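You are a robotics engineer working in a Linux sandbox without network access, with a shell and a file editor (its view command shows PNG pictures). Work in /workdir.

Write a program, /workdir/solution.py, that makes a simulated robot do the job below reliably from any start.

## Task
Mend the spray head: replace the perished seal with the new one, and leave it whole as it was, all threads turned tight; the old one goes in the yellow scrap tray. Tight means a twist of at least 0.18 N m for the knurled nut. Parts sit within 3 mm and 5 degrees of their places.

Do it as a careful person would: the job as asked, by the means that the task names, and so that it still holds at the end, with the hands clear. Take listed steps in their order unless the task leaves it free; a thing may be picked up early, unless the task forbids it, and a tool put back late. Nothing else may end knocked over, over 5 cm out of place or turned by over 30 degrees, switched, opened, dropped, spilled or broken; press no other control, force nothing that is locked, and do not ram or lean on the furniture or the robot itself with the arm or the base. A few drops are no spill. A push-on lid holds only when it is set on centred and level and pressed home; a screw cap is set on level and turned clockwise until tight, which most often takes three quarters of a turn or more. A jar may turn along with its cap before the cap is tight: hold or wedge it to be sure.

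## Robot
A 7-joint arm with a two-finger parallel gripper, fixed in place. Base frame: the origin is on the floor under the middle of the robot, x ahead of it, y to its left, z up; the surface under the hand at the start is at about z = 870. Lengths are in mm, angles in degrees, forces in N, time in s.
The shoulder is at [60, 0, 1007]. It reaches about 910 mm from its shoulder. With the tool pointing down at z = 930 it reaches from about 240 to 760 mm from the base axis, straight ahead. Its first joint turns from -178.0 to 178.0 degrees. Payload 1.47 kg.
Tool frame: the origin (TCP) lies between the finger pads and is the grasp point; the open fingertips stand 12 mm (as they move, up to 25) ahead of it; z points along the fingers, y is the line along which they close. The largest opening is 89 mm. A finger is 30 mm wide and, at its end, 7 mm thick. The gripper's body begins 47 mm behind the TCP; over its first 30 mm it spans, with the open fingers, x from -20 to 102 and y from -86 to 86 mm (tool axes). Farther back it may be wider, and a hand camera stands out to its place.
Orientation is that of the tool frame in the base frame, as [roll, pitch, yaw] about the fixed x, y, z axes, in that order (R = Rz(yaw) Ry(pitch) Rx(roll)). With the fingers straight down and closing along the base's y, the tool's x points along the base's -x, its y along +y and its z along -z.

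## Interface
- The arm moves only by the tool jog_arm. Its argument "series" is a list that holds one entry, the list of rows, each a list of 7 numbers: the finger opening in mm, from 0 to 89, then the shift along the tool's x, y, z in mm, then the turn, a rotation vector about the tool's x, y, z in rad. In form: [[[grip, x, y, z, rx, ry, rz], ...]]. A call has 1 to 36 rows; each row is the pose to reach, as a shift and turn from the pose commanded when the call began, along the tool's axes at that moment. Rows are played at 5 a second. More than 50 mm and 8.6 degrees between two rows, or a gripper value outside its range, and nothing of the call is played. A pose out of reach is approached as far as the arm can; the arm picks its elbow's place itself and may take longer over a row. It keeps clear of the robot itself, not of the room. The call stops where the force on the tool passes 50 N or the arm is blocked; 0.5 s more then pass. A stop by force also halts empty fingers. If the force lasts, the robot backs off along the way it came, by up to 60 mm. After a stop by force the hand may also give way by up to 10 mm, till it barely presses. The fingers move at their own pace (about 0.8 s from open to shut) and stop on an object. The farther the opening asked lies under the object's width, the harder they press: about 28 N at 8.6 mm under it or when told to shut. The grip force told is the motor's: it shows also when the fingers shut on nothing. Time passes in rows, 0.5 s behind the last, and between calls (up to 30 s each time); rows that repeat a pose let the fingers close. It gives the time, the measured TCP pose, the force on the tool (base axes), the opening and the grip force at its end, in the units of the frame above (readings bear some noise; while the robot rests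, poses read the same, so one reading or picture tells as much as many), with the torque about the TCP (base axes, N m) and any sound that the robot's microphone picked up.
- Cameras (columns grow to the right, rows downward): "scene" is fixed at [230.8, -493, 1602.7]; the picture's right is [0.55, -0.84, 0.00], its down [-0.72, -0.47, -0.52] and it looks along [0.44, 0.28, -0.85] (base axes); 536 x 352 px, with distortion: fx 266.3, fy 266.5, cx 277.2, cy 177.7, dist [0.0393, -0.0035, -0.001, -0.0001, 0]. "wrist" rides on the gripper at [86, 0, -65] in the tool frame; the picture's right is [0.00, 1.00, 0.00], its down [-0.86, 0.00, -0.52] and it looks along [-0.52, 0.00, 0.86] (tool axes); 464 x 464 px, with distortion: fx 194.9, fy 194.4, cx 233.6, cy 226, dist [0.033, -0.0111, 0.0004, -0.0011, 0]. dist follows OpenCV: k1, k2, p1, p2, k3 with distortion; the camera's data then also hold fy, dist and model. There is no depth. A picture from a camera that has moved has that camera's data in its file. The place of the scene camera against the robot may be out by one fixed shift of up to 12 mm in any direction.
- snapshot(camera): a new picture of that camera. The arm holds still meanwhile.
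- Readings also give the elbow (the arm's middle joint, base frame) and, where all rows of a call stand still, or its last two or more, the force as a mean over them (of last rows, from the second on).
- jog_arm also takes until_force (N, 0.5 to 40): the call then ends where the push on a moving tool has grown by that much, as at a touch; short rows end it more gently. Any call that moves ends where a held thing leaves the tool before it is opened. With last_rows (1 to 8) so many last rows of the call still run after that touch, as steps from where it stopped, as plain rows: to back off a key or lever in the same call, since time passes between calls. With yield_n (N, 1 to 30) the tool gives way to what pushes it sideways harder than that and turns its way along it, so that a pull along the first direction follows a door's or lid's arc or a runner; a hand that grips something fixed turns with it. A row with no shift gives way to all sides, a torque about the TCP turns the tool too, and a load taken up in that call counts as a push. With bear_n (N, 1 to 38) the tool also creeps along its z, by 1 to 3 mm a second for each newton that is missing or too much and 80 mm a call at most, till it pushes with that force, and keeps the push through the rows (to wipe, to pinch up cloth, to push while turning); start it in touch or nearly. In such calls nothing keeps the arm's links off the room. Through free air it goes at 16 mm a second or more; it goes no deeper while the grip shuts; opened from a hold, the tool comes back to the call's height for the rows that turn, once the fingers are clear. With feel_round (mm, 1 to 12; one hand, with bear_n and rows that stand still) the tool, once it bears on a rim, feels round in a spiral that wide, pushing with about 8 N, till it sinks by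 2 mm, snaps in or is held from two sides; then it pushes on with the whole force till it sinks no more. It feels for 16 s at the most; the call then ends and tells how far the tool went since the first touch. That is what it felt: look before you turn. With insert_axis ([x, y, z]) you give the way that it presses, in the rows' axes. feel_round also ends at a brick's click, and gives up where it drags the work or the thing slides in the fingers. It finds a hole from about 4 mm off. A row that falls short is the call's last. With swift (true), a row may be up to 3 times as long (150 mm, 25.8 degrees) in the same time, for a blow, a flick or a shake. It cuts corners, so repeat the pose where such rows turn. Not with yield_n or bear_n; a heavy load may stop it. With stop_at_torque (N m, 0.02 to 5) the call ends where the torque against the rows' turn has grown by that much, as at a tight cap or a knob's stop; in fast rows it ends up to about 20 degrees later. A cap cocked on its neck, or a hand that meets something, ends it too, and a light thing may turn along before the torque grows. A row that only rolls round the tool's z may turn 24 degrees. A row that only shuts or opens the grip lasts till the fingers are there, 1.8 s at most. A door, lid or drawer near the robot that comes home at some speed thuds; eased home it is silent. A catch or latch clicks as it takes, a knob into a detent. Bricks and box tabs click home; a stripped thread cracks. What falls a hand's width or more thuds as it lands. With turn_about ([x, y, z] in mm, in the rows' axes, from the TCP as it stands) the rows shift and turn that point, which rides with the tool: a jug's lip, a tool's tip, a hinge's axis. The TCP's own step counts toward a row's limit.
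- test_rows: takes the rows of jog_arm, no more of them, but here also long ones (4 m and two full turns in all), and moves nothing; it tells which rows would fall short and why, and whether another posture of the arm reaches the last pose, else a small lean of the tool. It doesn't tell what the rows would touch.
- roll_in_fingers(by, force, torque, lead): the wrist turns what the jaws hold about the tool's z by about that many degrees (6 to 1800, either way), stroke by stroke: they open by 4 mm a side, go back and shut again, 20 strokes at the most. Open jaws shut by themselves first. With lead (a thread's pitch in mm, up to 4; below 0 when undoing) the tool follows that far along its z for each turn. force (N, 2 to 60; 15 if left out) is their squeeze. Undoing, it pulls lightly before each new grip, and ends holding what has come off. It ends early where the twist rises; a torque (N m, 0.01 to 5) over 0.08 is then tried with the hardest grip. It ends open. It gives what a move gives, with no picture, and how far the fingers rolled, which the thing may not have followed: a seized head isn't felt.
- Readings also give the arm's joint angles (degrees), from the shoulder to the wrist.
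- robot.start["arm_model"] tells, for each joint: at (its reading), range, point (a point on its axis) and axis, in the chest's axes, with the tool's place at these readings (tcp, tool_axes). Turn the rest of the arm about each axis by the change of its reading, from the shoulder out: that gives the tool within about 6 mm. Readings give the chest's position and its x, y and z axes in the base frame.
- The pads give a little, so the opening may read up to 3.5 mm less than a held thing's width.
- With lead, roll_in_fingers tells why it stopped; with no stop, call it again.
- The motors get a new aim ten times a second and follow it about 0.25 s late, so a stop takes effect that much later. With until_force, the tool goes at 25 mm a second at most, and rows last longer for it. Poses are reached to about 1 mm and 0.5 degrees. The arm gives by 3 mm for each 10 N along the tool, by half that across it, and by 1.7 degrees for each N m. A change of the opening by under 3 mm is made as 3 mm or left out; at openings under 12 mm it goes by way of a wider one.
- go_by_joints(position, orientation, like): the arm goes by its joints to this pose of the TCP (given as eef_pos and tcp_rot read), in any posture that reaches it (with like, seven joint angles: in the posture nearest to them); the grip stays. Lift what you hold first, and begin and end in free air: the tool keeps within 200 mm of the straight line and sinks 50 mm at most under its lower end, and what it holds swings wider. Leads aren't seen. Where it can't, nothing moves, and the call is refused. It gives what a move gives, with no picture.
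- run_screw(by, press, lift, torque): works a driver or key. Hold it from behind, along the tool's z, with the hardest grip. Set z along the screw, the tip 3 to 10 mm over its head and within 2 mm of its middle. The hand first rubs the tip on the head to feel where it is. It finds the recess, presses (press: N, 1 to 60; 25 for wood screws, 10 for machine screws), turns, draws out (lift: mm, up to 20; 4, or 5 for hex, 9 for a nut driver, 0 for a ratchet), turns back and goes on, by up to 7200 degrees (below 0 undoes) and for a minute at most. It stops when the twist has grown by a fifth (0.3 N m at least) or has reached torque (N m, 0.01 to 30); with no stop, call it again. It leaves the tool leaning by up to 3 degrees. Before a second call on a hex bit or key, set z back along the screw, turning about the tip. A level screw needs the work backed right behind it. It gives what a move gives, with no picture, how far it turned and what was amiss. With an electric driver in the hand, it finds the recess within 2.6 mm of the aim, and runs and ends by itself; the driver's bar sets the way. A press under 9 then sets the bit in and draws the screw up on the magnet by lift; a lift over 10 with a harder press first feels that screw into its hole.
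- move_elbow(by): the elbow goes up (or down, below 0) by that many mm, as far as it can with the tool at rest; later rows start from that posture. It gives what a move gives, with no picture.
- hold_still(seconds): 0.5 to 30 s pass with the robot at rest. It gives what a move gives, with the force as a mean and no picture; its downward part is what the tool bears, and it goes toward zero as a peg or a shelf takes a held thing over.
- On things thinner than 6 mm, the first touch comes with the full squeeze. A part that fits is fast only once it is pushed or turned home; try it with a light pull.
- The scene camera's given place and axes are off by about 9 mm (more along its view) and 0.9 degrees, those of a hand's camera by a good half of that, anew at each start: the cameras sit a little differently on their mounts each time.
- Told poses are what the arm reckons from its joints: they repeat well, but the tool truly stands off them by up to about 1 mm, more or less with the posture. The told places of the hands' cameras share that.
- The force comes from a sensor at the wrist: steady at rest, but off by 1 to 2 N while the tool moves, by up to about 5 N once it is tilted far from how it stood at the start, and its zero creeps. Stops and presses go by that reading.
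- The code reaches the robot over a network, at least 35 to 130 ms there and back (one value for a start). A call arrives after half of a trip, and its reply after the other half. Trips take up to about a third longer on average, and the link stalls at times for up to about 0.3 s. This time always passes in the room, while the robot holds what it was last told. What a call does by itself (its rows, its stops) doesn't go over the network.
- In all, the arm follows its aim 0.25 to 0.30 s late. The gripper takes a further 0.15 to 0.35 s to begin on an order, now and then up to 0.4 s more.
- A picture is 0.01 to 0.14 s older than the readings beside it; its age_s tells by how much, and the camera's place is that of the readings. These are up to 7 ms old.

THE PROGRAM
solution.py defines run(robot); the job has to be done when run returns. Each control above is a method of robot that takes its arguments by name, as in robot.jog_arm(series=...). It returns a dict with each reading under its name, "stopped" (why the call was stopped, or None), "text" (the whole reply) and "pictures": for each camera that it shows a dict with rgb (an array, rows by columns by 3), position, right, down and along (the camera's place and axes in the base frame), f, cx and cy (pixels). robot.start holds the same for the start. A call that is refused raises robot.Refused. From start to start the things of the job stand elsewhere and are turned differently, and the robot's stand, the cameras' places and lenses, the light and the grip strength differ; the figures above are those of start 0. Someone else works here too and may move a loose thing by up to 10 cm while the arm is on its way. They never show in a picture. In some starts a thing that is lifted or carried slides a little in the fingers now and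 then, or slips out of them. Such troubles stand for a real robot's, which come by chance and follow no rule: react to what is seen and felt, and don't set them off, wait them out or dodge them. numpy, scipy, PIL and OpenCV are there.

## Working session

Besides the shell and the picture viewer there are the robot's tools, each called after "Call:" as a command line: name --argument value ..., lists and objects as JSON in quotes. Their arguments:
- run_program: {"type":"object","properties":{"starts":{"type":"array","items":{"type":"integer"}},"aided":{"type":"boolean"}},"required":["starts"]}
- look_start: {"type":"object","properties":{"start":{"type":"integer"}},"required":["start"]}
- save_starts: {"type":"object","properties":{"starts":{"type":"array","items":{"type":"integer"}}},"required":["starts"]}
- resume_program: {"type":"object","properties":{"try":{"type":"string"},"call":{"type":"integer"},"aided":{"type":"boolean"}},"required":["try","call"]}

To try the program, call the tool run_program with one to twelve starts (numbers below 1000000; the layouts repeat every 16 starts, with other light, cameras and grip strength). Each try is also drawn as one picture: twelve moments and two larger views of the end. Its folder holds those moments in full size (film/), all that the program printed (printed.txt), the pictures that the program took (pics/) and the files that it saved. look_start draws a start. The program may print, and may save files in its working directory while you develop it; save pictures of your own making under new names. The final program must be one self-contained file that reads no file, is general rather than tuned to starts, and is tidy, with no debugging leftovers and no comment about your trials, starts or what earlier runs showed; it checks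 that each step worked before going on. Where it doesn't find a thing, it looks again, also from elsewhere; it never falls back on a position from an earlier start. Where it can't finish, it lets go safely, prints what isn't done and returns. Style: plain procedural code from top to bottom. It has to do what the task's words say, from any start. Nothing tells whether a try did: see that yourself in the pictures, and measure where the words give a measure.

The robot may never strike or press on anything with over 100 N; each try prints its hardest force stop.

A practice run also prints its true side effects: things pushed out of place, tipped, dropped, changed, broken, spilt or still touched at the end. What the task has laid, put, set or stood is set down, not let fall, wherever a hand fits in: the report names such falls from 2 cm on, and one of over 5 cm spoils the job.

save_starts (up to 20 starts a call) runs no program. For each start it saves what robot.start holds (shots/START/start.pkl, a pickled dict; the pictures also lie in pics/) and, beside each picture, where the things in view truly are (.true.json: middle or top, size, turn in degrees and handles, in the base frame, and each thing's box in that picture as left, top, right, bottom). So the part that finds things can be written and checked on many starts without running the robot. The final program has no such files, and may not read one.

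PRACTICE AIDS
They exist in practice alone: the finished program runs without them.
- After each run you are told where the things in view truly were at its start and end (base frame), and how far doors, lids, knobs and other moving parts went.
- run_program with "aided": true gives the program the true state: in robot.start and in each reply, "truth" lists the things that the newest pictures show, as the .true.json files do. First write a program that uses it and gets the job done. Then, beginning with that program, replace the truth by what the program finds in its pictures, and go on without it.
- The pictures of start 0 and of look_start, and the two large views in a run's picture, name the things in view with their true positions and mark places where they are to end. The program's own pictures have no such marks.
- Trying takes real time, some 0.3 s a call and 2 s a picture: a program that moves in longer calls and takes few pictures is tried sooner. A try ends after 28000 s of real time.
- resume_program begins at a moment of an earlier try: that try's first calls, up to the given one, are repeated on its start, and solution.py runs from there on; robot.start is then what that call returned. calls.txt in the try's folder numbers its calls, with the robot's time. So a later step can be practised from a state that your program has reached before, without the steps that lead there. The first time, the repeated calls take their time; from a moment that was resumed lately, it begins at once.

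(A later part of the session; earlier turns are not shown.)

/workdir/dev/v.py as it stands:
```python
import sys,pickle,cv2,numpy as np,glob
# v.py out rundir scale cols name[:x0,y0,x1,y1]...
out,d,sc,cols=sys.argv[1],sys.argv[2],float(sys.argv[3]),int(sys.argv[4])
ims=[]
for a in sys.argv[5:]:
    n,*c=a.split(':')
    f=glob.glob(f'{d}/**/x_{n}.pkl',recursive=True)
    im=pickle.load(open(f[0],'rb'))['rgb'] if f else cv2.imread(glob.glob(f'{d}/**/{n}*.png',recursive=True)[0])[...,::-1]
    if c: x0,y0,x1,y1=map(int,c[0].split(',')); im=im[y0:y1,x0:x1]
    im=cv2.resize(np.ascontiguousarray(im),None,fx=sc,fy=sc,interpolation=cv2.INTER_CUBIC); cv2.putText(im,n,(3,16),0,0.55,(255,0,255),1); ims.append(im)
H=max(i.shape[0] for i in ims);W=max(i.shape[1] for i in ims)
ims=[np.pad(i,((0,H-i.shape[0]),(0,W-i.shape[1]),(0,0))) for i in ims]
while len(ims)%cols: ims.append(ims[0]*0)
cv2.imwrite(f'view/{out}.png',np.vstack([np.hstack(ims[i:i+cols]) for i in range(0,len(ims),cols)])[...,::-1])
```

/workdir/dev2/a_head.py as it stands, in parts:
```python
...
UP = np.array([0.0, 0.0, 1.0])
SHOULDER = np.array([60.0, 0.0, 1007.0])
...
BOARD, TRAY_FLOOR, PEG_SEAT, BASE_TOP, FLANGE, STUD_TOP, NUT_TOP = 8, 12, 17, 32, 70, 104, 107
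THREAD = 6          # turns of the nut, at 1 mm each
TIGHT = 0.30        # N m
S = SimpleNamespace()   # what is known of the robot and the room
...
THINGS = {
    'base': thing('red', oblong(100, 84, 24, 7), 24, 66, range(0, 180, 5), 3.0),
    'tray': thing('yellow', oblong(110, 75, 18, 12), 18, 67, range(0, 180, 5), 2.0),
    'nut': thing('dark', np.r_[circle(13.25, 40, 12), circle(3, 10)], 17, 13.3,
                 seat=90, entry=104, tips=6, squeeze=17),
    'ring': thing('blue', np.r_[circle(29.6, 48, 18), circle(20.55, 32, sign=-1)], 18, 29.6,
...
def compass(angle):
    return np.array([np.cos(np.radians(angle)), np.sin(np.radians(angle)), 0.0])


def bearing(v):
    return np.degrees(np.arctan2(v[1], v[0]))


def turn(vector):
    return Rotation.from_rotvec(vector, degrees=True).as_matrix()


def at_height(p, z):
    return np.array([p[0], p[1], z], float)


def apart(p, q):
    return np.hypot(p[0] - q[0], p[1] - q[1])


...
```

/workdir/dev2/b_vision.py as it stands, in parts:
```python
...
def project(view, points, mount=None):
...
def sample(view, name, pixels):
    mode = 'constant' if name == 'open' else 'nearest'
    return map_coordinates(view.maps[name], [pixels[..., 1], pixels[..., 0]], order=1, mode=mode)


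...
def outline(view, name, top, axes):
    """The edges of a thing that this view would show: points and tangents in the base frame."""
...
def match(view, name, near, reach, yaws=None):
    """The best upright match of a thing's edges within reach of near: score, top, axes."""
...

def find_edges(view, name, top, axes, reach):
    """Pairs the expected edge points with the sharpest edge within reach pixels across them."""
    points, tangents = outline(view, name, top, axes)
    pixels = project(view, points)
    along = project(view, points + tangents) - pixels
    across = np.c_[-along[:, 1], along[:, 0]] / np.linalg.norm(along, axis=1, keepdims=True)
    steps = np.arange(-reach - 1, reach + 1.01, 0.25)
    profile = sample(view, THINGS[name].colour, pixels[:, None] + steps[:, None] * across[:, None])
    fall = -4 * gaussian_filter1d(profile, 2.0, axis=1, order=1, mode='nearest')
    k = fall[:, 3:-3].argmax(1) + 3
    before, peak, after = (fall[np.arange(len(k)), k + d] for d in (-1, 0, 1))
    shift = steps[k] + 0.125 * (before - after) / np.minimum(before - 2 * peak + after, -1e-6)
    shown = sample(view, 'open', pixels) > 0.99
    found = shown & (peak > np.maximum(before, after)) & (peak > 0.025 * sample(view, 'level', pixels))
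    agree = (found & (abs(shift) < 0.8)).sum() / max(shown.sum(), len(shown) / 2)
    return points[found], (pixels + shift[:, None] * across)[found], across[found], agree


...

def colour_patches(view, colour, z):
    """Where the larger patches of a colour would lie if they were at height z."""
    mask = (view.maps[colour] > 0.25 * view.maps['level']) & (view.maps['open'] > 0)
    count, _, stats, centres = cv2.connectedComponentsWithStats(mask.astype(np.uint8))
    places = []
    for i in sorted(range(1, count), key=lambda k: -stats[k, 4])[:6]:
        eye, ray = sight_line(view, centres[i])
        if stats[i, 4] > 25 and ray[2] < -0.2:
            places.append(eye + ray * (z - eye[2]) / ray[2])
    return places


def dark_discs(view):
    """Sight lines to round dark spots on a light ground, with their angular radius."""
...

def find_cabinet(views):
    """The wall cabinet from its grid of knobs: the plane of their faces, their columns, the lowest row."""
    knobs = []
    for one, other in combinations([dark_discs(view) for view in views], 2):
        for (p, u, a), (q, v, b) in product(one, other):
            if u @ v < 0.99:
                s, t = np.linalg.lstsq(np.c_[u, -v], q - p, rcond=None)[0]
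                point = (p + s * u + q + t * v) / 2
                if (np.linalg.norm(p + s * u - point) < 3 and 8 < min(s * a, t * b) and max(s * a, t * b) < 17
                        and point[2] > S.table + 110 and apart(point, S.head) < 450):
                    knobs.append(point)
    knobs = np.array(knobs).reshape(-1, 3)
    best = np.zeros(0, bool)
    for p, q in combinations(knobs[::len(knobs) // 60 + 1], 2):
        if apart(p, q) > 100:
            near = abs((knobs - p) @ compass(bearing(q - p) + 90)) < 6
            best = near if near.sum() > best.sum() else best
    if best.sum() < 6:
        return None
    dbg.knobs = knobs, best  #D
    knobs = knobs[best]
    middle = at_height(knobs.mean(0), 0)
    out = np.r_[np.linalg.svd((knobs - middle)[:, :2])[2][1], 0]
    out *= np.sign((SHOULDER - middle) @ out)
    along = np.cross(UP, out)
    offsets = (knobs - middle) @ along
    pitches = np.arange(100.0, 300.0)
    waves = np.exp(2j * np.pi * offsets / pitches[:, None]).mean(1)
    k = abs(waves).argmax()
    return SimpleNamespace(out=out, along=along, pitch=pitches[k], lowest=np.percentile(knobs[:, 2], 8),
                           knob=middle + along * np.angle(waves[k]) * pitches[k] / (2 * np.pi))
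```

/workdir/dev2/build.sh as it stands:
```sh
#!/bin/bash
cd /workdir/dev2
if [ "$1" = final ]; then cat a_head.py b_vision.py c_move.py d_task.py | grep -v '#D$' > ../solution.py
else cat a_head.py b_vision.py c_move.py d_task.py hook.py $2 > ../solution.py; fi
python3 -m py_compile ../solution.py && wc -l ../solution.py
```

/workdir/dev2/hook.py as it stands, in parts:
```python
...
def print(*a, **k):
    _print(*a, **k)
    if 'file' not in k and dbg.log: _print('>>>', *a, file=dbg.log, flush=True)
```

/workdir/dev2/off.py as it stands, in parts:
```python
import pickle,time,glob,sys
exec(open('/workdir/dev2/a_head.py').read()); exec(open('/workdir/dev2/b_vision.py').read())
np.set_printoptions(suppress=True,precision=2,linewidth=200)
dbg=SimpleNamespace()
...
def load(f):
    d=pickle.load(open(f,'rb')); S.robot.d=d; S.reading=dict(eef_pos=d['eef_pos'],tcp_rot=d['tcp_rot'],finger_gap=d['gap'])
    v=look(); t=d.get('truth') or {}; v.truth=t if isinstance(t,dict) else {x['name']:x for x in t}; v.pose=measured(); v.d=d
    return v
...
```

Call:
run_program --starts '[7,3,1]' --aided true

```text
start 7: the program ran to its end; ended at 0 s after 0 calls; force stops 0; side effects: none; picture: runs/018_start7/film.png
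truly, at the start (base frame, mm): spray head middle [675.0, -250.0, 926.0], turned -125.0 degrees; new seal middle [602.0, -373.0, 891.0], turned -135.0 degrees; spray plate middle [675.0, -250.0, 950.0], turned -125.0 degrees; guard ring middle [675.0, -250.0, 955.0], turned -125.0 degrees; knurled nut middle [675.0, -250.0, 968.0], turned -125.0 degrees; yellow scrap tray top [521.0, -305.0, 882.0], turned -112.0 degrees; steel parts dish middle [354.0, -424.0, 891.0], turned -135.0 degrees; scrap tray middle [521.0, -305.0, 887.0], turned -112.0 degrees
truly, at the end (base frame, mm): spray head middle [675.0, -250.0, 926.0], turned -125.0 degrees; new seal middle [602.0, -373.0, 891.0], turned -135.0 degrees; spray plate middle [675.0, -250.0, 950.0], turned -125.0 degrees; guard ring middle [675.0, -250.0, 955.0], turned -125.0 degrees; knurled nut middle [675.0, -250.0, 968.0], turned -125.0 degrees; yellow scrap tray top [521.0, -305.0, 882.0], turned -112.0 degrees; steel parts dish middle [354.0, -424.0, 891.0], turned -135.0 degrees; scrap tray middle [521.0, -305.0, 887.0], turned -112.0 degrees
Traceback (most recent call last):
  File "solution.py", line 1273, in run
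    _run(_Spy(robot))
    ~~~~^^^^^^^^^^^^^
  File "solution.py", line 1288, in _run
    out = np.array([t for t in robot.start['truth'] if 'drawer' in t['name']][0]['axis'], float); along = np.cross(UP, out)
                   ~~~~~~~~~~~~~~~~~~~~~~~~~~~~~~~~~~~~~~~~~~~~~~~~~~~~~~~~~~^^^
IndexError: list index out of range

t 0.0 real 0 cpu 0

start 3: the program ran to its end; ended at 0 s after 0 calls; force stops 0; side effects: none; picture: runs/018_start3/film.png
truly, at the start (base frame, mm): spray head middle [510.0, -359.0, 926.0], turned -141.0 degrees; new seal middle [426.0, -479.0, 891.0], turned -135.0 degrees; spray plate middle [510.0, -359.0, 950.0], turned -141.0 degrees; guard ring middle [510.0, -359.0, 955.0], turned -141.0 degrees; knurled nut middle [510.0, -359.0, 968.0], turned -141.0 degrees; yellow scrap tray top [346.0, -509.0, 882.0], turned -135.0 degrees
truly, at the end (base frame, mm): spray head middle [510.0, -359.0, 926.0], turned -141.0 degrees; new seal middle [426.0, -479.0, 891.0], turned -135.0 degrees; spray plate middle [510.0, -359.0, 950.0], turned -141.0 degrees; guard ring middle [510.0, -359.0, 955.0], turned -141.0 degrees; knurled nut middle [510.0, -359.0, 968.0], turned -141.0 degrees; yellow scrap tray top [346.0, -509.0, 882.0], turned -135.0 degrees
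Traceback (most recent call last):
  File "solution.py", line 1273, in run
    _run(_Spy(robot))
    ~~~~^^^^^^^^^^^^^
  File "solution.py", line 1288, in _run
    out = np.array([t for t in robot.start['truth'] if 'drawer' in t['name']][0]['axis'], float); along = np.cross(UP, out)
                   ~~~~~~~~~~~~~~~~~~~~~~~~~~~~~~~~~~~~~~~~~~~~~~~~~~~~~~~~~~^^^
IndexError: list index out of range

t 0.0 real 0 cpu 1

start 1: the program ran to its end; ended at 0 s after 0 calls; force stops 0; side effects: none; picture: runs/018_start1/film.png
truly, at the start (base frame, mm): spray head middle [614.0, -161.0, 926.0], turned -145.0 degrees; new seal middle [567.0, -267.0, 891.0], turned -135.0 degrees; spray plate middle [614.0, -161.0, 950.0], turned -145.0 degrees; guard ring middle [614.0, -161.0, 955.0], turned -145.0 degrees; knurled nut middle [614.0, -161.0, 968.0], turned -145.0 degrees; yellow scrap tray top [488.0, -297.0, 882.0], turned -135.0 degrees; repair board middle [605.0, -180.0, 882.0], turned -135.0 degrees; scrap tray middle [488.0, -297.0, 887.0], turned -135.0 degrees; steel parts dish middle [318.0, -318.0, 891.0], turned -135.0 degrees
truly, at the end (base frame, mm): spray head middle [614.0, -161.0, 926.0], turned -145.0 degrees; new seal middle [567.0, -267.0, 891.0], turned -135.0 degrees; spray plate middle [614.0, -161.0, 950.0], turned -145.0 degrees; guard ring middle [614.0, -161.0, 955.0], turned -145.0 degrees; knurled nut middle [614.0, -161.0, 968.0], turned -145.0 degrees; yellow scrap tray top [488.0, -297.0, 882.0], turned -135.0 degrees; repair board middle [605.0, -180.0, 882.0], turned -135.0 degrees; scrap tray middle [488.0, -297.0, 887.0], turned -135.0 degrees; steel parts dish middle [318.0, -318.0, 891.0], turned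 -135.0 degrees
Traceback (most recent call last):
  File "solution.py", line 1273, in run
    _run(_Spy(robot))
    ~~~~^^^^^^^^^^^^^
  File "solution.py", line 1288, in _run
    out = np.array([t for t in robot.start['truth'] if 'drawer' in t['name']][0]['axis'], float); along = np.cross(UP, out)
                   ~~~~~~~~~~~~~~~~~~~~~~~~~~~~~~~~~~~~~~~~~~~~~~~~~~~~~~~~~~^^^
IndexError: list index out of range

t 0.0 real 0 cpu 1
```

```bash
cd /workdir; sed -i "s|out = np.array(\[t for t in robot.start\['truth'\] if 'drawer' in t\['name'\]\]\[0\]\['axis'\], float)|out = compass(T['new seal']['yaw'] - 90)|" dev2/x_post.py; dev2/build.sh dev x_post.py
```

```text
1307 ../solution.py
```

Call:
run_program --starts '[7,3,1]' --aided true

```text
start 7: the program ran to its end; ended at 23 s after 15 calls; force stops 0; side effects: none; picture: runs/019_start7/film.png
truly, at the start (base frame, mm): spray head middle [675.0, -250.0, 926.0], turned -125.0 degrees; new seal middle [602.0, -373.0, 891.0], turned -135.0 degrees; spray plate middle [675.0, -250.0, 950.0], turned -125.0 degrees; guard ring middle [675.0, -250.0, 955.0], turned -125.0 degrees; knurled nut middle [675.0, -250.0, 968.0], turned -125.0 degrees; yellow scrap tray top [521.0, -305.0, 882.0], turned -112.0 degrees; steel parts dish middle [354.0, -424.0, 891.0], turned -135.0 degrees; scrap tray middle [521.0, -305.0, 887.0], turned -112.0 degrees
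truly, at the end (base frame, mm): spray head middle [675.0, -250.0, 926.0], turned -125.0 degrees; new seal middle [602.0, -373.0, 891.0], turned -135.0 degrees; spray plate middle [675.0, -250.0, 950.0], turned -125.0 degrees; guard ring middle [675.0, -250.0, 955.0], turned -125.0 degrees; knurled nut middle [675.0, -250.0, 968.0], turned -125.0 degrees; yellow scrap tray top [521.0, -305.0, 882.0], turned -112.0 degrees; repair board middle [640.0, -286.0, 882.0], turned -135.0 degrees; scrap tray middle [521.0, -305.0, 887.0], turned -112.0 degrees; laundry plug fuse drawer middle [856.0, -375.0, 1030.0], slid to -0.0 (shut 0.0, open 135.0); urn lid knob drawer middle [856.0, -375.0, 1115.0], slid to 0.0 (shut 0.0, open 135.0); laundry control knob drawer middle [728.0, -502.0, 1030.0], slid to 0.0 (shut 0.0, open 135.0); urn control knob drawer middle [728.0, -502.0, 1115.0], slid to -0.0 (shut 0.0, open 135.0); peeler control knob drawer middle [856.0, -375.0, 1200.0], slid to 0.0 (shut 0.0, open 135.0); laundry sealing ring drawer middle [983.0, -248.0, 1030.0], slid to 0.0 (shut 0.0, open 135.0); urn sealing ring drawer middle [983.0, -248.0, 1115.0], slid to 0.0 (shut 0.0, open 135.0); sink sealing ring drawer middle [856.0, -375.0, 1285.0], slid to -0.0 (shut 0.0, open 135.0)
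truly, parts that move: laundry plug fuse drawer slides from 0 (shut) to 135 (open) mm: -0 at the start, -0 to -0 on the way, -0 at the end; urn lid knob drawer slides from 0 (shut) to 135 (open) mm: 0 at the start, 0 to 0 on the way, 0 at the end; laundry control knob drawer slides from 0 (shut) to 135 (open) mm: 0 at the start, 0 to 0 on the way, 0 at the end; urn control knob drawer slides from 0 (shut) to 135 (open) mm: -0 at the start, -0 to -0 on the way, -0 at the end; peeler control knob drawer slides from 0 (shut) to 135 (open) mm: 0 at the start, 0 to 0 on the way, 0 at the end; peeler hose tail drawer slides from 0 (shut) to 135 (open) mm: 0 at the start, 0 to 0 on the way, 0 at the end; laundry sealing ring drawer slides from 0 (shut) to 135 (open) mm: 0 at the start, 0 to 0 on the way, 0 at the end; urn sealing ring drawer slides from 0 (shut) to 135 (open) mm: 0 at the start, 0 to 0 on the way, 0 at the end
start 0 [-53, -20, -1, 108, 0, 92, 125] 1301 
ov 3 [-15, -55, 0, 135, 17, 76, 144] 1217 
ov 4 [-21, -47, -6, 129, 9, 71, 153] 1245 
  up 5 [-21, -47, -6, 129, 9, 71, 153] 1245 SHORT
v1 8 [-18, -6, -2, 122, 16, 36, 150] 1304 
  up 8 [-18, -6, -2, 122, 16, 36, 150] 1304 SHORT
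head 10 [-19, 39, -4, 54, 2, 87, 158] 1203 
head 12 [-22, 38, 1, 55, -1, 87, 119] 1204 
spot 14 [-12, 5, -2, 104, 0, 71, 166] 1295 
spot 15 [-12, 8, -2, 112, 0, 60, 166] 1290 
head 17 [-19, 38, -5, 55, 3, 87, 157] 1204 
spot 18 [-10, 5, -4, 104, 0, 72, 166] 1295 
spot 20 [-10, 8, -4, 112, 1, 60, 166] 1290 
  up 21 [-10, 8, -4, 112, 1, 60, 166] 1290 SHORT
head 22 [-18, 38, -7, 55, 4, 87, 157] 1205 
  up 23 [-18, 38, -7, 56, 4, 86, 157] 1205 SHORT
t 23.3 real 34 cpu 1

start 3: the program ran to its end; ended at 23 s after 15 calls; force stops 0; side effects: none; picture: runs/019_start3/film.png
truly, at the start (base frame, mm): spray head middle [510.0, -359.0, 926.0], turned -141.0 degrees; new seal middle [426.0, -479.0, 891.0], turned -135.0 degrees; spray plate middle [510.0, -359.0, 950.0], turned -141.0 degrees; guard ring middle [510.0, -359.0, 955.0], turned -141.0 degrees; knurled nut middle [510.0, -359.0, 968.0], turned -141.0 degrees; yellow scrap tray top [346.0, -509.0, 882.0], turned -135.0 degrees
truly, at the end (base frame, mm): spray head middle [510.0, -359.0, 926.0], turned -141.0 degrees; new seal middle [426.0, -479.0, 891.0], turned -135.0 degrees; spray plate middle [510.0, -359.0, 950.0], turned -141.0 degrees; guard ring middle [510.0, -359.0, 955.0], turned -141.0 degrees; knurled nut middle [510.0, -359.0, 968.0], turned -141.0 degrees; yellow scrap tray top [346.0, -509.0, 882.0], turned -135.0 degrees; repair board middle [463.0, -392.0, 882.0], turned -135.0 degrees; laundry plug fuse drawer middle [679.0, -481.0, 1030.0], slid to -0.0 (shut 0.0, open 135.0); urn lid knob drawer middle [679.0, -481.0, 1115.0], slid to 0.0 (shut 0.0, open 135.0); scrap tray middle [346.0, -509.0, 887.0], turned -135.0 degrees; laundry control knob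 drawer middle [552.0, -608.0, 1030.0], slid to 0.0 (shut 0.0, open 135.0); urn control knob drawer middle [552.0, -608.0, 1115.0], slid to -0.0 (shut 0.0, open 135.0); peeler control knob drawer middle [679.0, -481.0, 1200.0], slid to 0.0 (shut 0.0, open 135.0); laundry sealing ring drawer middle [806.0, -354.0, 1030.0], slid to 0.0 (shut 0.0, open 135.0); urn sealing ring drawer middle [806.0, -354.0, 1115.0], slid to 0.0 (shut 0.0, open 135.0); peeler hose tail drawer middle [552.0, -608.0, 1200.0], slid to 0.0 (shut 0.0, open 135.0)
truly, parts that move: laundry plug fuse drawer slides from 0 (shut) to 135 (open) mm: -0 at the start, -0 to -0 on the way, -0 at the end; urn lid knob drawer slides from 0 (shut) to 135 (open) mm: 0 at the start, 0 to 0 on the way, 0 at the end; laundry control knob drawer slides from 0 (shut) to 135 (open) mm: 0 at the start, 0 to 0 on the way, 0 at the end; peeler control knob drawer slides from 0 (shut) to 135 (open) mm: 0 at the start, 0 to 0 on the way, 0 at the end; urn control knob drawer slides from 0 (shut) to 135 (open) mm: -0 at the start, -0 to -0 on the way, -0 at the end; laundry sealing ring drawer slides from 0 (shut) to 135 (open) mm: 0 at the start, 0 to 0 on the way, 0 at the end; urn sealing ring drawer slides from 0 (shut) to 135 (open) mm: 0 at the start, 0 to 0 on the way, 0 at the end; peeler hose tail drawer slides from 0 (shut) to 135 (open) mm: 0 at the start, 0 to 0 on the way, 0 at the end
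start 0 [72, -45, -29, 105, -22, 115, -139] 1246 
ov 2 [49, -63, -19, 131, -48, 100, -113] 1182 
ov 3 [41, -61, -26, 123, -55, 104, -111] 1191 
  up 5 [-20, -47, -4, 128, -21, 74, -142] 1246 SHORT
v1 7 [-20, -25, -10, 138, -28, 43, -133] 1294 
  up 8 [-20, -25, -10, 138, -28, 43, -133] 1294 SHORT
head 10 [-21, 16, -21, 89, 6, 75, -162] 1274 
head 12 [-18, 17, -25, 90, 7, 75, -122] 1274 
spot 13 [-13, -17, -20, 125, -6, 71, -150] 1302 
spot 15 [-13, -13, -22, 134, -6, 58, -150] 1303 
head 16 [-17, 17, -25, 89, 7, 76, -162] 1273 
spot 18 [-12, -17, -21, 125, -6, 70, -150] 1302 
spot 19 [-12, -13, -23, 134, -6, 58, -151] 1303 
  up 20 [-12, -13, -23, 134, -6, 58, -151] 1303 SHORT
head 22 [-16, 17, -26, 89, 8, 75, -163] 1273 
  up 23 [-16, 17, -26, 90, 8, 75, -163] 1274 SHORT
t 23.0 real 30 cpu 1

start 1: the program ran to its end; ended at 24 s after 15 calls; force stops 0; side effects: none; picture: runs/019_start1/film.png
truly, at the start (base frame, mm): spray head middle [614.0, -161.0, 926.0], turned -145.0 degrees; new seal middle [567.0, -267.0, 891.0], turned -135.0 degrees; spray plate middle [614.0, -161.0, 950.0], turned -145.0 degrees; guard ring middle [614.0, -161.0, 955.0], turned -145.0 degrees; knurled nut middle [614.0, -161.0, 968.0], turned -145.0 degrees; yellow scrap tray top [488.0, -297.0, 882.0], turned -135.0 degrees; repair board middle [605.0, -180.0, 882.0], turned -135.0 degrees; scrap tray middle [488.0, -297.0, 887.0], turned -135.0 degrees; steel parts dish middle [318.0, -318.0, 891.0], turned -135.0 degrees
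truly, at the end (base frame, mm): spray head middle [614.0, -161.0, 926.0], turned -145.0 degrees; new seal middle [567.0, -267.0, 891.0], turned -135.0 degrees; spray plate middle [614.0, -161.0, 950.0], turned -145.0 degrees; guard ring middle [614.0, -161.0, 955.0], turned -145.0 degrees; knurled nut middle [614.0, -161.0, 968.0], turned -145.0 degrees; yellow scrap tray top [488.0, -297.0, 882.0], turned -135.0 degrees; repair board middle [605.0, -180.0, 882.0], turned -135.0 degrees; scrap tray middle [488.0, -297.0, 887.0], turned -135.0 degrees; laundry plug fuse drawer middle [820.0, -269.0, 1030.0], slid to -0.0 (shut 0.0, open 135.0); laundry control knob drawer middle [693.0, -396.0, 1030.0], slid to 0.0 (shut 0.0, open 135.0); urn lid knob drawer middle [820.0, -269.0, 1115.0], slid to 0.0 (shut 0.0, open 135.0); urn control knob drawer middle [693.0, -396.0, 1115.0], slid to -0.0 (shut 0.0, open 135.0); peeler control knob drawer middle [820.0, -269.0, 1200.0], slid to 0.0 (shut 0.0, open 135.0); peeler hose tail drawer middle [693.0, -396.0, 1200.0], slid to 0.0 (shut 0.0, open 135.0); laundry sealing ring drawer middle [948.0, -141.0, 1030.0], slid to 0.0 (shut 0.0, open 135.0); steel parts dish middle [318.0, -318.0, 891.0], turned -135.0 degrees
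truly, parts that move: peeler hose tail drawer slides from 0 (shut) to 135 (open) mm: 0 at the start, 0 to 0 on the way, 0 at the end; urn control knob drawer slides from 0 (shut) to 135 (open) mm: -0 at the start, -0 to -0 on the way, -0 at the end; sink hose tail drawer slides from 0 (shut) to 135 (open) mm: 0 at the start, 0 to 0 on the way, 0 at the end; laundry plug fuse drawer slides from 0 (shut) to 135 (open) mm: -0 at the start, -0 to -0 on the way, -0 at the end; urn lid knob drawer slides from 0 (shut) to 135 (open) mm: 0 at the start, 0 to 0 on the way, 0 at the end; laundry control knob drawer slides from 0 (shut) to 135 (open) mm: 0 at the start, 0 to 0 on the way, 0 at the end; peeler control knob drawer slides from 0 (shut) to 135 (open) mm: 0 at the start, 0 to 0 on the way, 0 at the end; laundry sealing ring drawer slides from 0 (shut) to 135 (open) mm: 0 at the start, 0 to 0 on the way, 0 at the end
start 0 [-82, -45, 42, 112, 29, 103, 138] 1243 
ov 2 [-79, -68, 21, 130, 54, 110, 106] 1161 
ov 4 [-91, -59, 25, 124, 52, 101, 113] 1199 
  up 5 [-88, -58, 24, 124, 51, 99, 115] 1204 SHORT
v1 7 [-93, -58, 58, 132, 72, 74, 116] 1188 
  up 8 [-38, -24, 25, 136, 30, 40, 142] 1294 SHORT
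head 10 [-41, 18, 31, 88, -10, 76, 166] 1271 
head 12 [-44, 19, 34, 88, -11, 76, 126] 1269 
spot 14 [-46, -13, 38, 119, 8, 71, 163] 1302 
spot 15 [-46, -8, 40, 128, 6, 58, 165] 1303 
head 17 [-44, 19, 35, 88, -11, 76, 166] 1269 
spot 19 [-47, -13, 39, 119, 8, 71, 163] 1302 
spot 20 [-46, -8, 40, 128, 6, 58, 165] 1303 
  up 21 [-46, -8, 40, 128, 6, 58, 165] 1303 SHORT
head 23 [-44, 19, 36, 88, -11, 76, 166] 1270 
  up 24 [-45, 19, 36, 88, -11, 76, 166] 1270 SHORT
t 23.9 real 34 cpu 1
```

```bash
cd /workdir; grep -A8 "out of reach" runs/019_start1/log.txt | cut -c1-250 | head -24;  python3 dev/v.py a runs/016_start7 0.9 3 1 2 3 4 5 6
```

```text
out of reach, approached as far as the arm can: row 1
chest position: [0.1, 0.0, 1007.0]
chest axes: [[1.0, 0.0, 0.0], [0.0, 1.0, 0.0], [0.0, 0.0, 1.0]] [ 0.05  0.   -0.22]
  #3 6.6 6 g44  [522.5, -68.8, 1040.0] e [0.4 0.3 0. ] [0.1 0.  0.1] F [0.4, -0.5, -1.3] T 0.03 g 43.6 0.0 J [-93, -58, 58, 132, 72, 74, 116]  
>>> v1 7 [-93, -58, 58, 132, 72, 74, 116] 1188 
>>>   up 8 [-38, -24, 25, 136, 30, 40, 142] 1294 SHORT
t: 8.3
eef_pos: [522.4, -69.1, 1039.5]
tcp_rot: [-180.0, 29.9, -174.3]
--
out of reach, approached as far as the arm can: row 1
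chest position: [0.1, 0.0, 1007.0]
chest axes: [[1.0, 0.0, 0.0], [0.0, 1.0, 0.0], [0.0, 0.0, 1.0]] [ 0.2  -0.11 -0.5 ]
  #4 10.1 5 g44  [599.8, -146.7, 1015.2] e [-0.1  0.2  0.2] [ 0.2  0.1 -0.1] F [0.0, 0.0, -0.1] T 0.0 g 43.6 0.1 J [-41, 18, 31, 88, -10, 76, 166]  
>>> head 10 [-41, 18, 31, 88, -10, 76, 166] 1271 
  #5 12.0 6 g44  [600.0, -146.8, 1014.5] e [ 0.1  0.1 -0.5] [-0.   0.2  0.1] F [-0.2, 0.1, 0.0] T 0.0 g 43.6 0.1 J [-44, 19, 34, 88, -11, 76, 126]  
>>> head 12 [-44, 19, 34, 88, -11, 76, 126] 1269 
  #6 14.0 6 g44  [486.4, -33.4, 1014.9] e [-0.3  0.3 -0.1] [ 0.2 -0.   0.1] F [-0.1, 0.0, 0.2] T 0.0 g 43.6 0.0 J [-46, -13, 38, 119, 8, 71, 163]  
>>> spot 14 [-46, -13, 38, 119, 8, 71, 163] 1302 
--
out of reach, approached as far as the arm can: row 1
chest position: [0.1, 0.0, 1007.0]
chest axes: [[1.0, 0.0, 0.0], [0.0, 1.0, 0.0], [0.0, 0.0, 1.0]] [-0.18 -0.08  0.33]
  #11 23.0 6 g44  [599.8, -147.6, 1014.8] e [-0.1 -0.7 -0.2] [-0.1 -0.1 -0. ] F [0.0, 0.1, 0.2] T 0.0 g 43.6 0.1 J [-44, 19, 36, 88, -11, 76, 166]  
```

View /workdir/view/a.png

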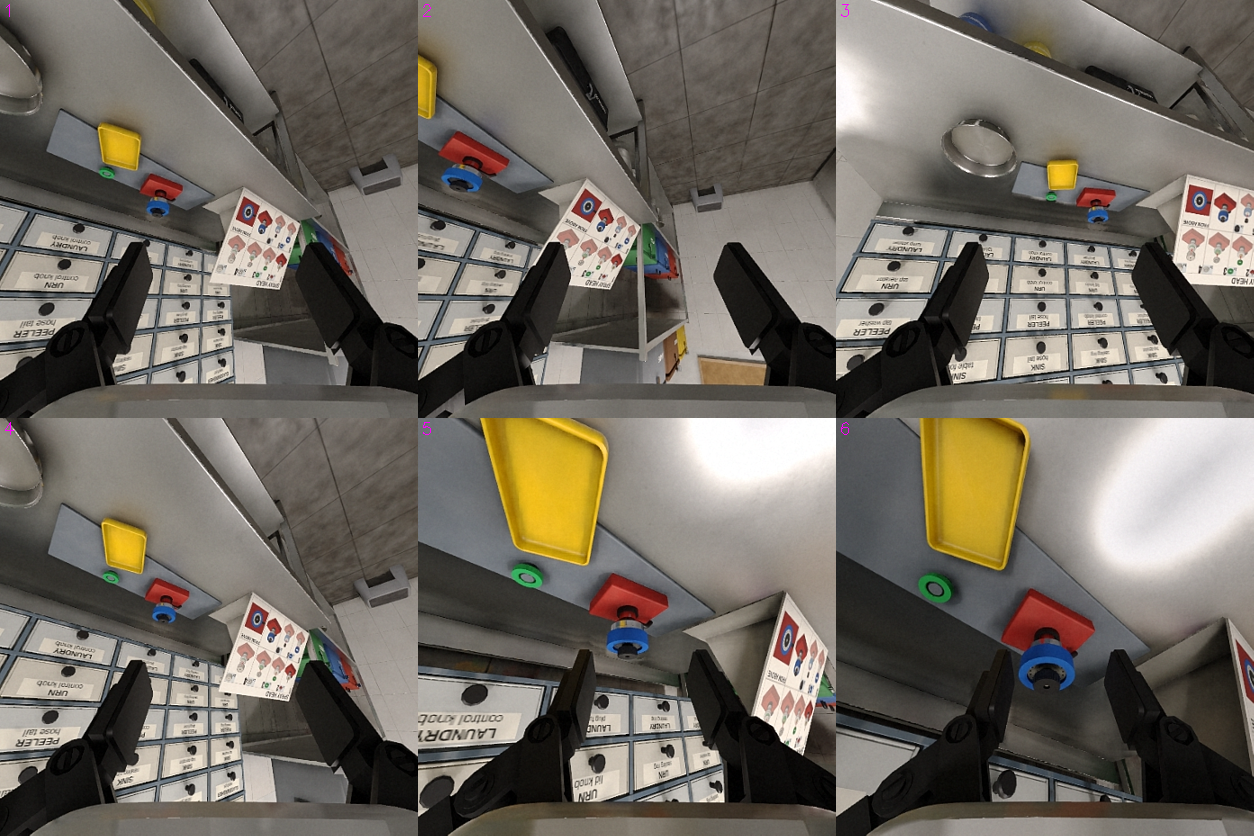

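```bash
cd /workdir; python3 - <<'E'
p='dev2/b_vision.py'; s=open(p).read()
a=s.index('def find_edges'); b=s.index('def colour_patches')
new='''def find_edges(view, name, top, axes, reach, over=0):
    """Pairs a thing's expected edge points with the sharpest edge within reach pixels across them.

    The thing stands over top by over; the points are given from top, in its axes.
    """
    points, tangents = outline(view, name, top + over * axes[:, 2], axes)
    pixels = project(view, points)
    along = project(view, points + tangents) - pixels
    across = np.c_[-along[:, 1], along[:, 0]] / np.linalg.norm(along, axis=1, keepdims=True)
    steps = np.arange(-reach - 1, reach + 1.01, 0.25)
    profile = sample(view, THINGS[name].colour, pixels[:, None] + steps[:, None] * across[:, None])
    fall = -4 * gaussian_filter1d(profile, 2.0, axis=1, order=1, mode='nearest')
    k = fall[:, 3:-3].argmax(1) + 3
    before, peak, after = (fall[np.arange(len(k)), k + d] for d in (-1, 0, 1))
    shift = steps[k] + 0.125 * (before - after) / np.minimum(before - 2 * peak + after, -1e-6)
    shown = sample(view, 'open', pixels) > 0.99
    found = shown & (peak > np.maximum(before, after)) & (peak > 0.025 * sample(view, 'level', pixels))
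    return SimpleNamespace(view=view, points=(points[found] - top) @ axes, across=across[found],
                           pixels=(pixels + shift[:, None] * across)[found],
                           agree=(found & (abs(shift) < 0.8)).sum() / max(shown.sum(), len(shown) / 2))


def solve(edges, top, axes, rise=0.0, tilt=0.0, mount=False):
    """The pose that fits the found edges best; with mount, the camera's seat on the hand is fitted along.

    rise and tilt tell by about how much the height and the lean may differ from those given.
    """
    spread = np.r_[50, 50, rise, tilt, tilt, 20, np.array([6, 6, 6, 0.6, 0.6, 0.6]) * mount]
    free = spread > 0

    def unpack(values):
        change = np.zeros(12)
        change[free] = values
        return top + change[:3], turn(change[3:6]) @ axes, S.mount + change[6:]

    def misfit(values):
        place, turned, seat = unpack(values)
        errors = [((project(e.view, place + e.points @ turned.T, seat) - e.pixels) * e.across).sum(1) for e in edges]
        return np.r_[0.4 * np.arcsinh(np.concatenate(errors) / 0.4),
                     0.6 * (values + np.r_[np.zeros(6), S.mount][free]) / spread[free]]

    top, axes, S.mount = unpack(least_squares(misfit, np.zeros(free.sum()), max_nfev=40, ftol=1e-4).x)
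    return top, axes


def refine(view, name, top, axes, rise=0.0, tilt=0.0, reaches=(4, 2.5, 1.5, 1.5)):
    """Fits a thing to its edges in the view: top, axes and the share of its edges that agree."""
    for reach in reaches:
        top, axes = solve([find_edges(view, name, top, axes, reach)], top, axes, rise, tilt)
    return top, axes, find_edges(view, name, top, axes, 1.5).agree


'''
s=s[:a]+new+s[b:]
open(p,'w').write(s)
E
cat > dev2/t8.py <<'E'
exec(open('/workdir/dev2/off.py').read())
def head_edges(view, head, axes0):
    yaws = bearing(axes0[:, 0]) + np.arange(-6, 7, 3)
    _, top, axes = match(view, 'base', head + BASE_TOP * UP, 20, yaws)
    top, axes, agree = refine(view, 'base', top, axes, 12, reaches=(5,3,2,1.5))
    ring = match(view, 'ring', top + 62 * UP, 8)[1]
    ring, _, agree2 = refine(view, 'ring', ring, axes, 3)
    return [find_edges(view, 'base', top, axes, 1.5), find_edges(view, 'ring', ring - 62 * UP, axes, 1.5, 62)]
for st,nss in ((1,[(5,6)]),(2,[(5,6),(5,6,7,8,9),(10,11,12,13,14)]),(7,[(5,6),(5,6,7,8,9),(10,11,12,13,14)]),(0,[(5,6),(5,6,7,8,9)])):
  for ns in nss:
    S.mount=np.zeros(6)
    V=[load(f'runs/016_start{st}/x_{n}.pkl') for n in ns]; T=V[0].truth['spray head']
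    c=at_height(T['centre'],870); ax0=turn([0,0,T['yaw']+2])
    t0=time.time()
    E=sum((head_edges(v,c+[5,-5,0],ax0) for v in V),[])
    print(st,ns,'own',np.array([e.agree for e in E]))
    top,ax=solve(E,c+[5,-5,32],ax0,3,mount=True)
    for k in range(3):
        print('    ',top-c,S.mount,round(bearing(ax[:,0])-T['yaw'],1),round(time.time()-t0,1))
        E=[find_edges(v,n,top,ax,1.5,o) for v in V for n,o in(('base',0),('ring',62))]
        top,ax=solve(E,at_height(top,902) if k==1 else top,ax,3*(k<1),mount=True)
    print('    ',np.array([e.agree for e in E]))
for st in (0,1,2,7):
    S.mount=np.zeros(6)
    V=[load(f'runs/016_start{st}/x_{n}.pkl') for n in (1,2,3,4)]; S.head=np.array(V[0].truth['spray head']['centre'])
    print(st,[len(dark_discs(v)) for v in V], find_cabinet(V))
E
python3 dev2/t8.py
```

```text
1 (5, 6) own [0.78 0.84 0.79 0.79]
     [ 0.28 -5.87 30.91] [-2.12  0.8  17.53  0.2   0.5   0.07] -0.7 0.4
     [ 0.55 -5.45 30.71] [-1.74  0.62 17.61  0.21  0.52  0.07] -0.7 0.4
     [-1.44 -8.19 32.  ] [-4.86  1.75 17.07  0.17  0.47  0.11] -0.8 0.4
     [0.76 0.84 0.78 0.79]
2 (5, 6) own [0.74 0.69 0.76 0.74]
     [ 1.86  0.18 33.48] [-0.15  4.43 -8.37  0.17 -0.22 -0.42] 0.0 0.3
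     [ 1.84  0.47 33.68] [-0.06  4.54 -8.48  0.16 -0.18 -0.46] 0.1 0.4
     [ 1.01 -0.59 32.  ] [-0.12  2.86 -8.04  0.21 -0.34 -0.34] -0.1 0.4
     [0.74 0.78 0.76 0.74]
2 (5, 6, 7, 8, 9) own [0.74 0.69 0.76 0.74 0.69 0.77 0.66 0.91 0.59 0.83]
     [-0.46 -0.63 31.71] [-0.56  0.57 -8.39 -0.   -0.2  -0.75] 0.4 0.8
     [-0.45 -0.63 31.76] [-0.56  0.56 -8.46 -0.02 -0.2  -0.74] 0.4 0.9
     [-0.45 -0.63 32.  ] [-0.6   0.64 -8.67 -0.03 -0.19 -0.77] 0.4 1.0
     [0.74 0.73 0.78 0.72 0.68 0.9  0.68 0.91 0.44 0.82]
2 (10, 11, 12, 13, 14) own [0.75 0.7  0.78 0.64 0.66 0.9  0.66 0.91 0.61 0.8 ]
     [ 0.09 -0.53 31.71] [-1.13  0.7  -8.12 -0.   -0.13 -0.64] 0.3 0.5
     [ 0.07 -0.54 31.59] [-1.09  0.65 -8.04  0.01 -0.14 -0.63] 0.3 0.5
     [ 0.08 -0.53 32.  ] [-1.14  0.78 -8.4  -0.03 -0.12 -0.65] 0.3 0.6
     [0.75 0.74 0.78 0.74 0.66 0.89 0.66 0.9  0.47 0.83]
7 (5, 6) own [0.85 0.84 0.76 0.8 ]
     [ 0.9   8.3  33.83] [-0.14  2.23  2.74 -0.14 -0.65  0.04] -0.1 0.2
     [ 1.09  8.41 34.13] [ 0.    2.53  2.67 -0.15 -0.66  0.05] -0.1 0.2
     [-0.33  8.94 32.  ] [ 0.4   0.29  3.13 -0.08 -0.65  0.02] -0.1 0.2
     [0.84 0.85 0.74 0.79]
7 (5, 6, 7, 8, 9) own [0.85 0.84 0.76 0.8  0.7  0.82 0.61 0.86 0.65 0.81]
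     [ 0.75  2.58 33.65] [-7.92  1.94  2.84 -0.19 -0.21 -0.48] 0.5 0.5
     [ 0.69  2.58 33.55] [-7.84  1.9   2.88 -0.17 -0.23 -0.48] 0.5 0.5
     [ 0.66  2.56 32.  ] [-7.73  1.53  4.2  -0.   -0.27 -0.47] 0.5 0.5
     [0.84 0.85 0.74 0.81 0.7  0.82 0.61 0.86 0.5  0.76]
7 (10, 11, 12, 13, 14) own [0.79 0.84 0.8  0.83 0.72 0.81 0.61 0.88 0.6  0.87]
     [ 1.03  2.25 34.07] [-7.93  2.44  2.68 -0.08 -0.33 -0.13] 0.2 0.5
     [ 1.04  2.26 34.15] [-7.97  2.49  2.62 -0.09 -0.31 -0.14] 0.2 0.5
     [ 0.87  2.19 32.  ] [-7.27  1.42  4.35 -0.02 -0.55  0.21] -0.2 0.6
     [0.78 0.85 0.79 0.79 0.71 0.81 0.61 0.86 0.6  0.87]
0 (5, 6) own [0.81 0.82 0.81 0.8 ]
     [ 2.25  1.09 31.88] [-0.01  4.82  1.28  0.78  0.39  0.26] -0.1 0.2
     [ 2.1   1.24 31.73] [0.02 4.57 1.28 0.78 0.38 0.28] -0.1 0.2
     [ 2.22  1.1  32.  ] [0.01 4.85 1.22 0.77 0.38 0.28] -0.1 0.2
     [0.78 0.82 0.81 0.8 ]
0 (5, 6, 7, 8, 9) own [0.81 0.82 0.81 0.8  0.69 0.89 0.74 0.86 0.69 0.89]
     [-0.13  1.16 29.7 ] [-1.41  2.28  1.85  0.83  0.32  0.33] -0.2 0.4
     [-0.13  1.16 29.68] [-1.42  2.3   1.87  0.84  0.32  0.33] -0.2 0.5
     [-0.14  1.04 32.  ] [-1.49  2.99 -0.06  0.61  0.32  0.31] -0.2 0.5
     [0.82 0.79 0.81 0.78 0.69 0.89 0.72 0.85 0.69 0.89]
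0 [20, 24, 31, 28] namespace(out=array([-0.69,  0.72,  0.  ]), along=array([-0.72, -0.69,  0.  ]), pitch=np.float64(181.0), lowest=np.float64(1024.193618167725), knob=array([ 620.24, -251.17,    0.  ]))
1 [20, 18, 23, 18] namespace(out=array([-0.7 ,  0.71, -0.  ]), along=array([-0.71, -0.7 ,  0.  ]), pitch=np.float64(172.0), lowest=np.float64(1035.1585477526753), knob=array([ 720.67, -204.79,    0.  ]))
2 [27, 19, 30, 21] namespace(out=array([-1.  ,  0.06, -0.  ]), along=array([-0.06, -1.  ,  0.  ]), pitch=np.float64(188.0), lowest=np.float64(1011.0770278861231), knob=array([684.69,  96.98,   0.  ]))
7 [23, 26, 25, 23] namespace(out=array([-1.  ,  0.04, -0.  ]), along=array([-0.04, -1.  ,  0.  ]), pitch=np.float64(174.0), lowest=np.float64(982.5033019779935), knob=array([ 634.69, -401.65,    0.  ]))
```

```bash
cd /workdir; python3 - <<'E'
p='dev2/b_vision.py'; s=open(p).read()
a=s.index('def find_cabinet')
new='''def find_cabinet(views):
    """The wall cabinet, as the upright plane on which the dark discs form its grid of knobs.

    Returns the direction in which it faces and the foot of one column of knobs, or None.
    """
    discs = [disc for view in views for disc in dark_discs(view)]
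    if len(discs) < 8:
        return None
    eyes, rays, sizes = map(np.array, zip(*discs))
    depths = np.arange(-60.0, 260.0, 2.0)
    best = (7, None)
    for angle in bearing(SHOULDER - S.head) + np.arange(-75, 76):
        out, along = compass(angle), compass(angle + 90)
        ranges = ((S.head - eyes) @ out - depths[:, None]) / np.minimum(rays @ out, -0.01)
        points = eyes - S.head + ranges[..., None] * rays
        weights = np.exp(-(abs(points[..., 2:] - KNOB_ROWS).min(-1) / 12) ** 2) * (abs(ranges * sizes - 12) < 4)
        phase = np.angle((weights * np.exp(2j * np.pi * (points @ along) / KNOB_PITCH)).sum(1))
        column = phase * KNOB_PITCH / (2 * np.pi)
        aside = (points @ along - column[:, None] + KNOB_PITCH / 2) % KNOB_PITCH - KNOB_PITCH / 2
        scores = (weights * np.exp(-(aside / 12) ** 2)).sum(1)
        k = scores.argmax()
        if scores[k] > best[0]:
            best = (scores[k], (out, S.head - depths[k] * out + column[k] * along))
    dbg.cab = best[0]  #D
    return best[1]
'''
s=s[:a]+new
open(p,'w').write(s)
p='dev2/a_head.py'; s=open(p).read()
s=s.replace("THREAD = 6 ","KNOB_ROWS, KNOB_PITCH = np.array([156, 240, 326, 410]), 180\nTHREAD = 6 ")
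open(p,'w').write(s)
E
cat > dev2/t4.py <<'E'
exec(open('/workdir/dev2/off.py').read())
import json
sets=[(st,[f'runs/015_start{st}/x_{n}.pkl' for n in ('s0','s1','k0','k1','k2')]) for st in (0,11,12,14)]+[(st,[f'runs/016_start{st}/x_{n}.pkl' for n in (1,2,3,4,5)]) for st in (0,1,2,7)]
for st,fs in sets:
    S.mount=np.zeros(6); V=[load(f) for f in fs]
    T={}
    for v in V: T.update(v.truth)
    if not T: T=pickle.load(open(f'runs/015_start{st}/truth.pkl','rb'))
    S.head=at_height(T['spray head']['centre'],870)
    dr=[t for n,t in T.items() if 'drawer' in n]
    if not dr: T=pickle.load(open(f'runs/015_start{st}/truth.pkl','rb')); dr=[t for n,t in T.items() if 'drawer' in n]
    H=np.array([t['handles'][0] for t in dr]); h=H[np.argmin([apart(p,S.head) for p in H])]
    for sub in (V[:1],V[:2],V[:4],V):
        t0=time.time(); c=find_cabinet(sub)
        if c is None: print(st,len(sub),'none'); continue
        out,k=c; al=np.cross(UP,out)
        print(st,len(sub),'score %.1f'%dbg.cab,'ang %.1f'%((bearing(out)-bearing(dr[0]['axis'])+180)%360-180),'n %.1f'%((k-h)@out),'a %.1f'%(((k-h)@al+90)%180-90),round(time.time()-t0,1))
E
python3 dev2/t4.py
```

```text
0 1 none
0 2 score 13.7 ang -0.6 n 1.6 a 0.4 0.4
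0 4 score 30.0 ang -0.6 n 1.6 a -0.3 0.6
0 5 score 33.8 ang -0.6 n -0.4 a -1.3 0.7
11 1 none
11 2 score 15.6 ang -0.5 n -1.2 a -2.1 0.3
11 4 score 29.9 ang -0.5 n -1.2 a -2.4 0.7
11 5 score 37.7 ang -0.5 n -1.2 a -2.3 0.9
12 1 none
12 2 score 11.0 ang -0.3 n 3.3 a -0.8 0.4
12 4 score 24.4 ang -0.3 n -0.7 a -2.7 0.8
12 5 score 30.6 ang 0.7 n -1.6 a -1.1 1.0
14 1 score 9.5 ang -0.6 n 7.0 a 9.7 0.2
14 2 score 12.6 ang -0.6 n 3.0 a 6.1 0.3
14 4 score 23.6 ang 0.4 n 7.0 a 8.8 0.8
14 5 score 27.2 ang -0.6 n 7.0 a 7.1 0.9
0 1 score 8.2 ang 0.4 n -1.2 a 0.3 0.1
0 2 score 11.8 ang 0.4 n -1.2 a 0.3 0.3
0 4 score 30.3 ang 0.4 n -3.2 a -0.8 0.8
0 5 score 32.1 ang 0.4 n -1.2 a 0.8 0.9
1 1 none
1 2 score 7.9 ang 1.8 n -23.8 a 6.6 0.3
1 4 score 19.6 ang -0.2 n -8.2 a 12.4 0.6
1 5 score 20.4 ang -0.2 n -8.2 a 11.9 0.7
2 1 none
2 2 score 10.0 ang -0.2 n -3.2 a 1.1 0.3
2 4 score 23.5 ang -0.2 n -5.2 a 0.6 0.6
2 5 score 24.9 ang -0.2 n -5.2 a 0.6 0.7
7 1 score 7.8 ang -0.1 n 13.6 a -6.7 0.2
7 2 score 9.7 ang -1.1 n 20.9 a -4.0 0.3
7 4 score 27.0 ang -0.1 n 11.6 a -9.3 0.6
7 5 score 30.8 ang -0.1 n 11.6 a -8.9 0.8
```

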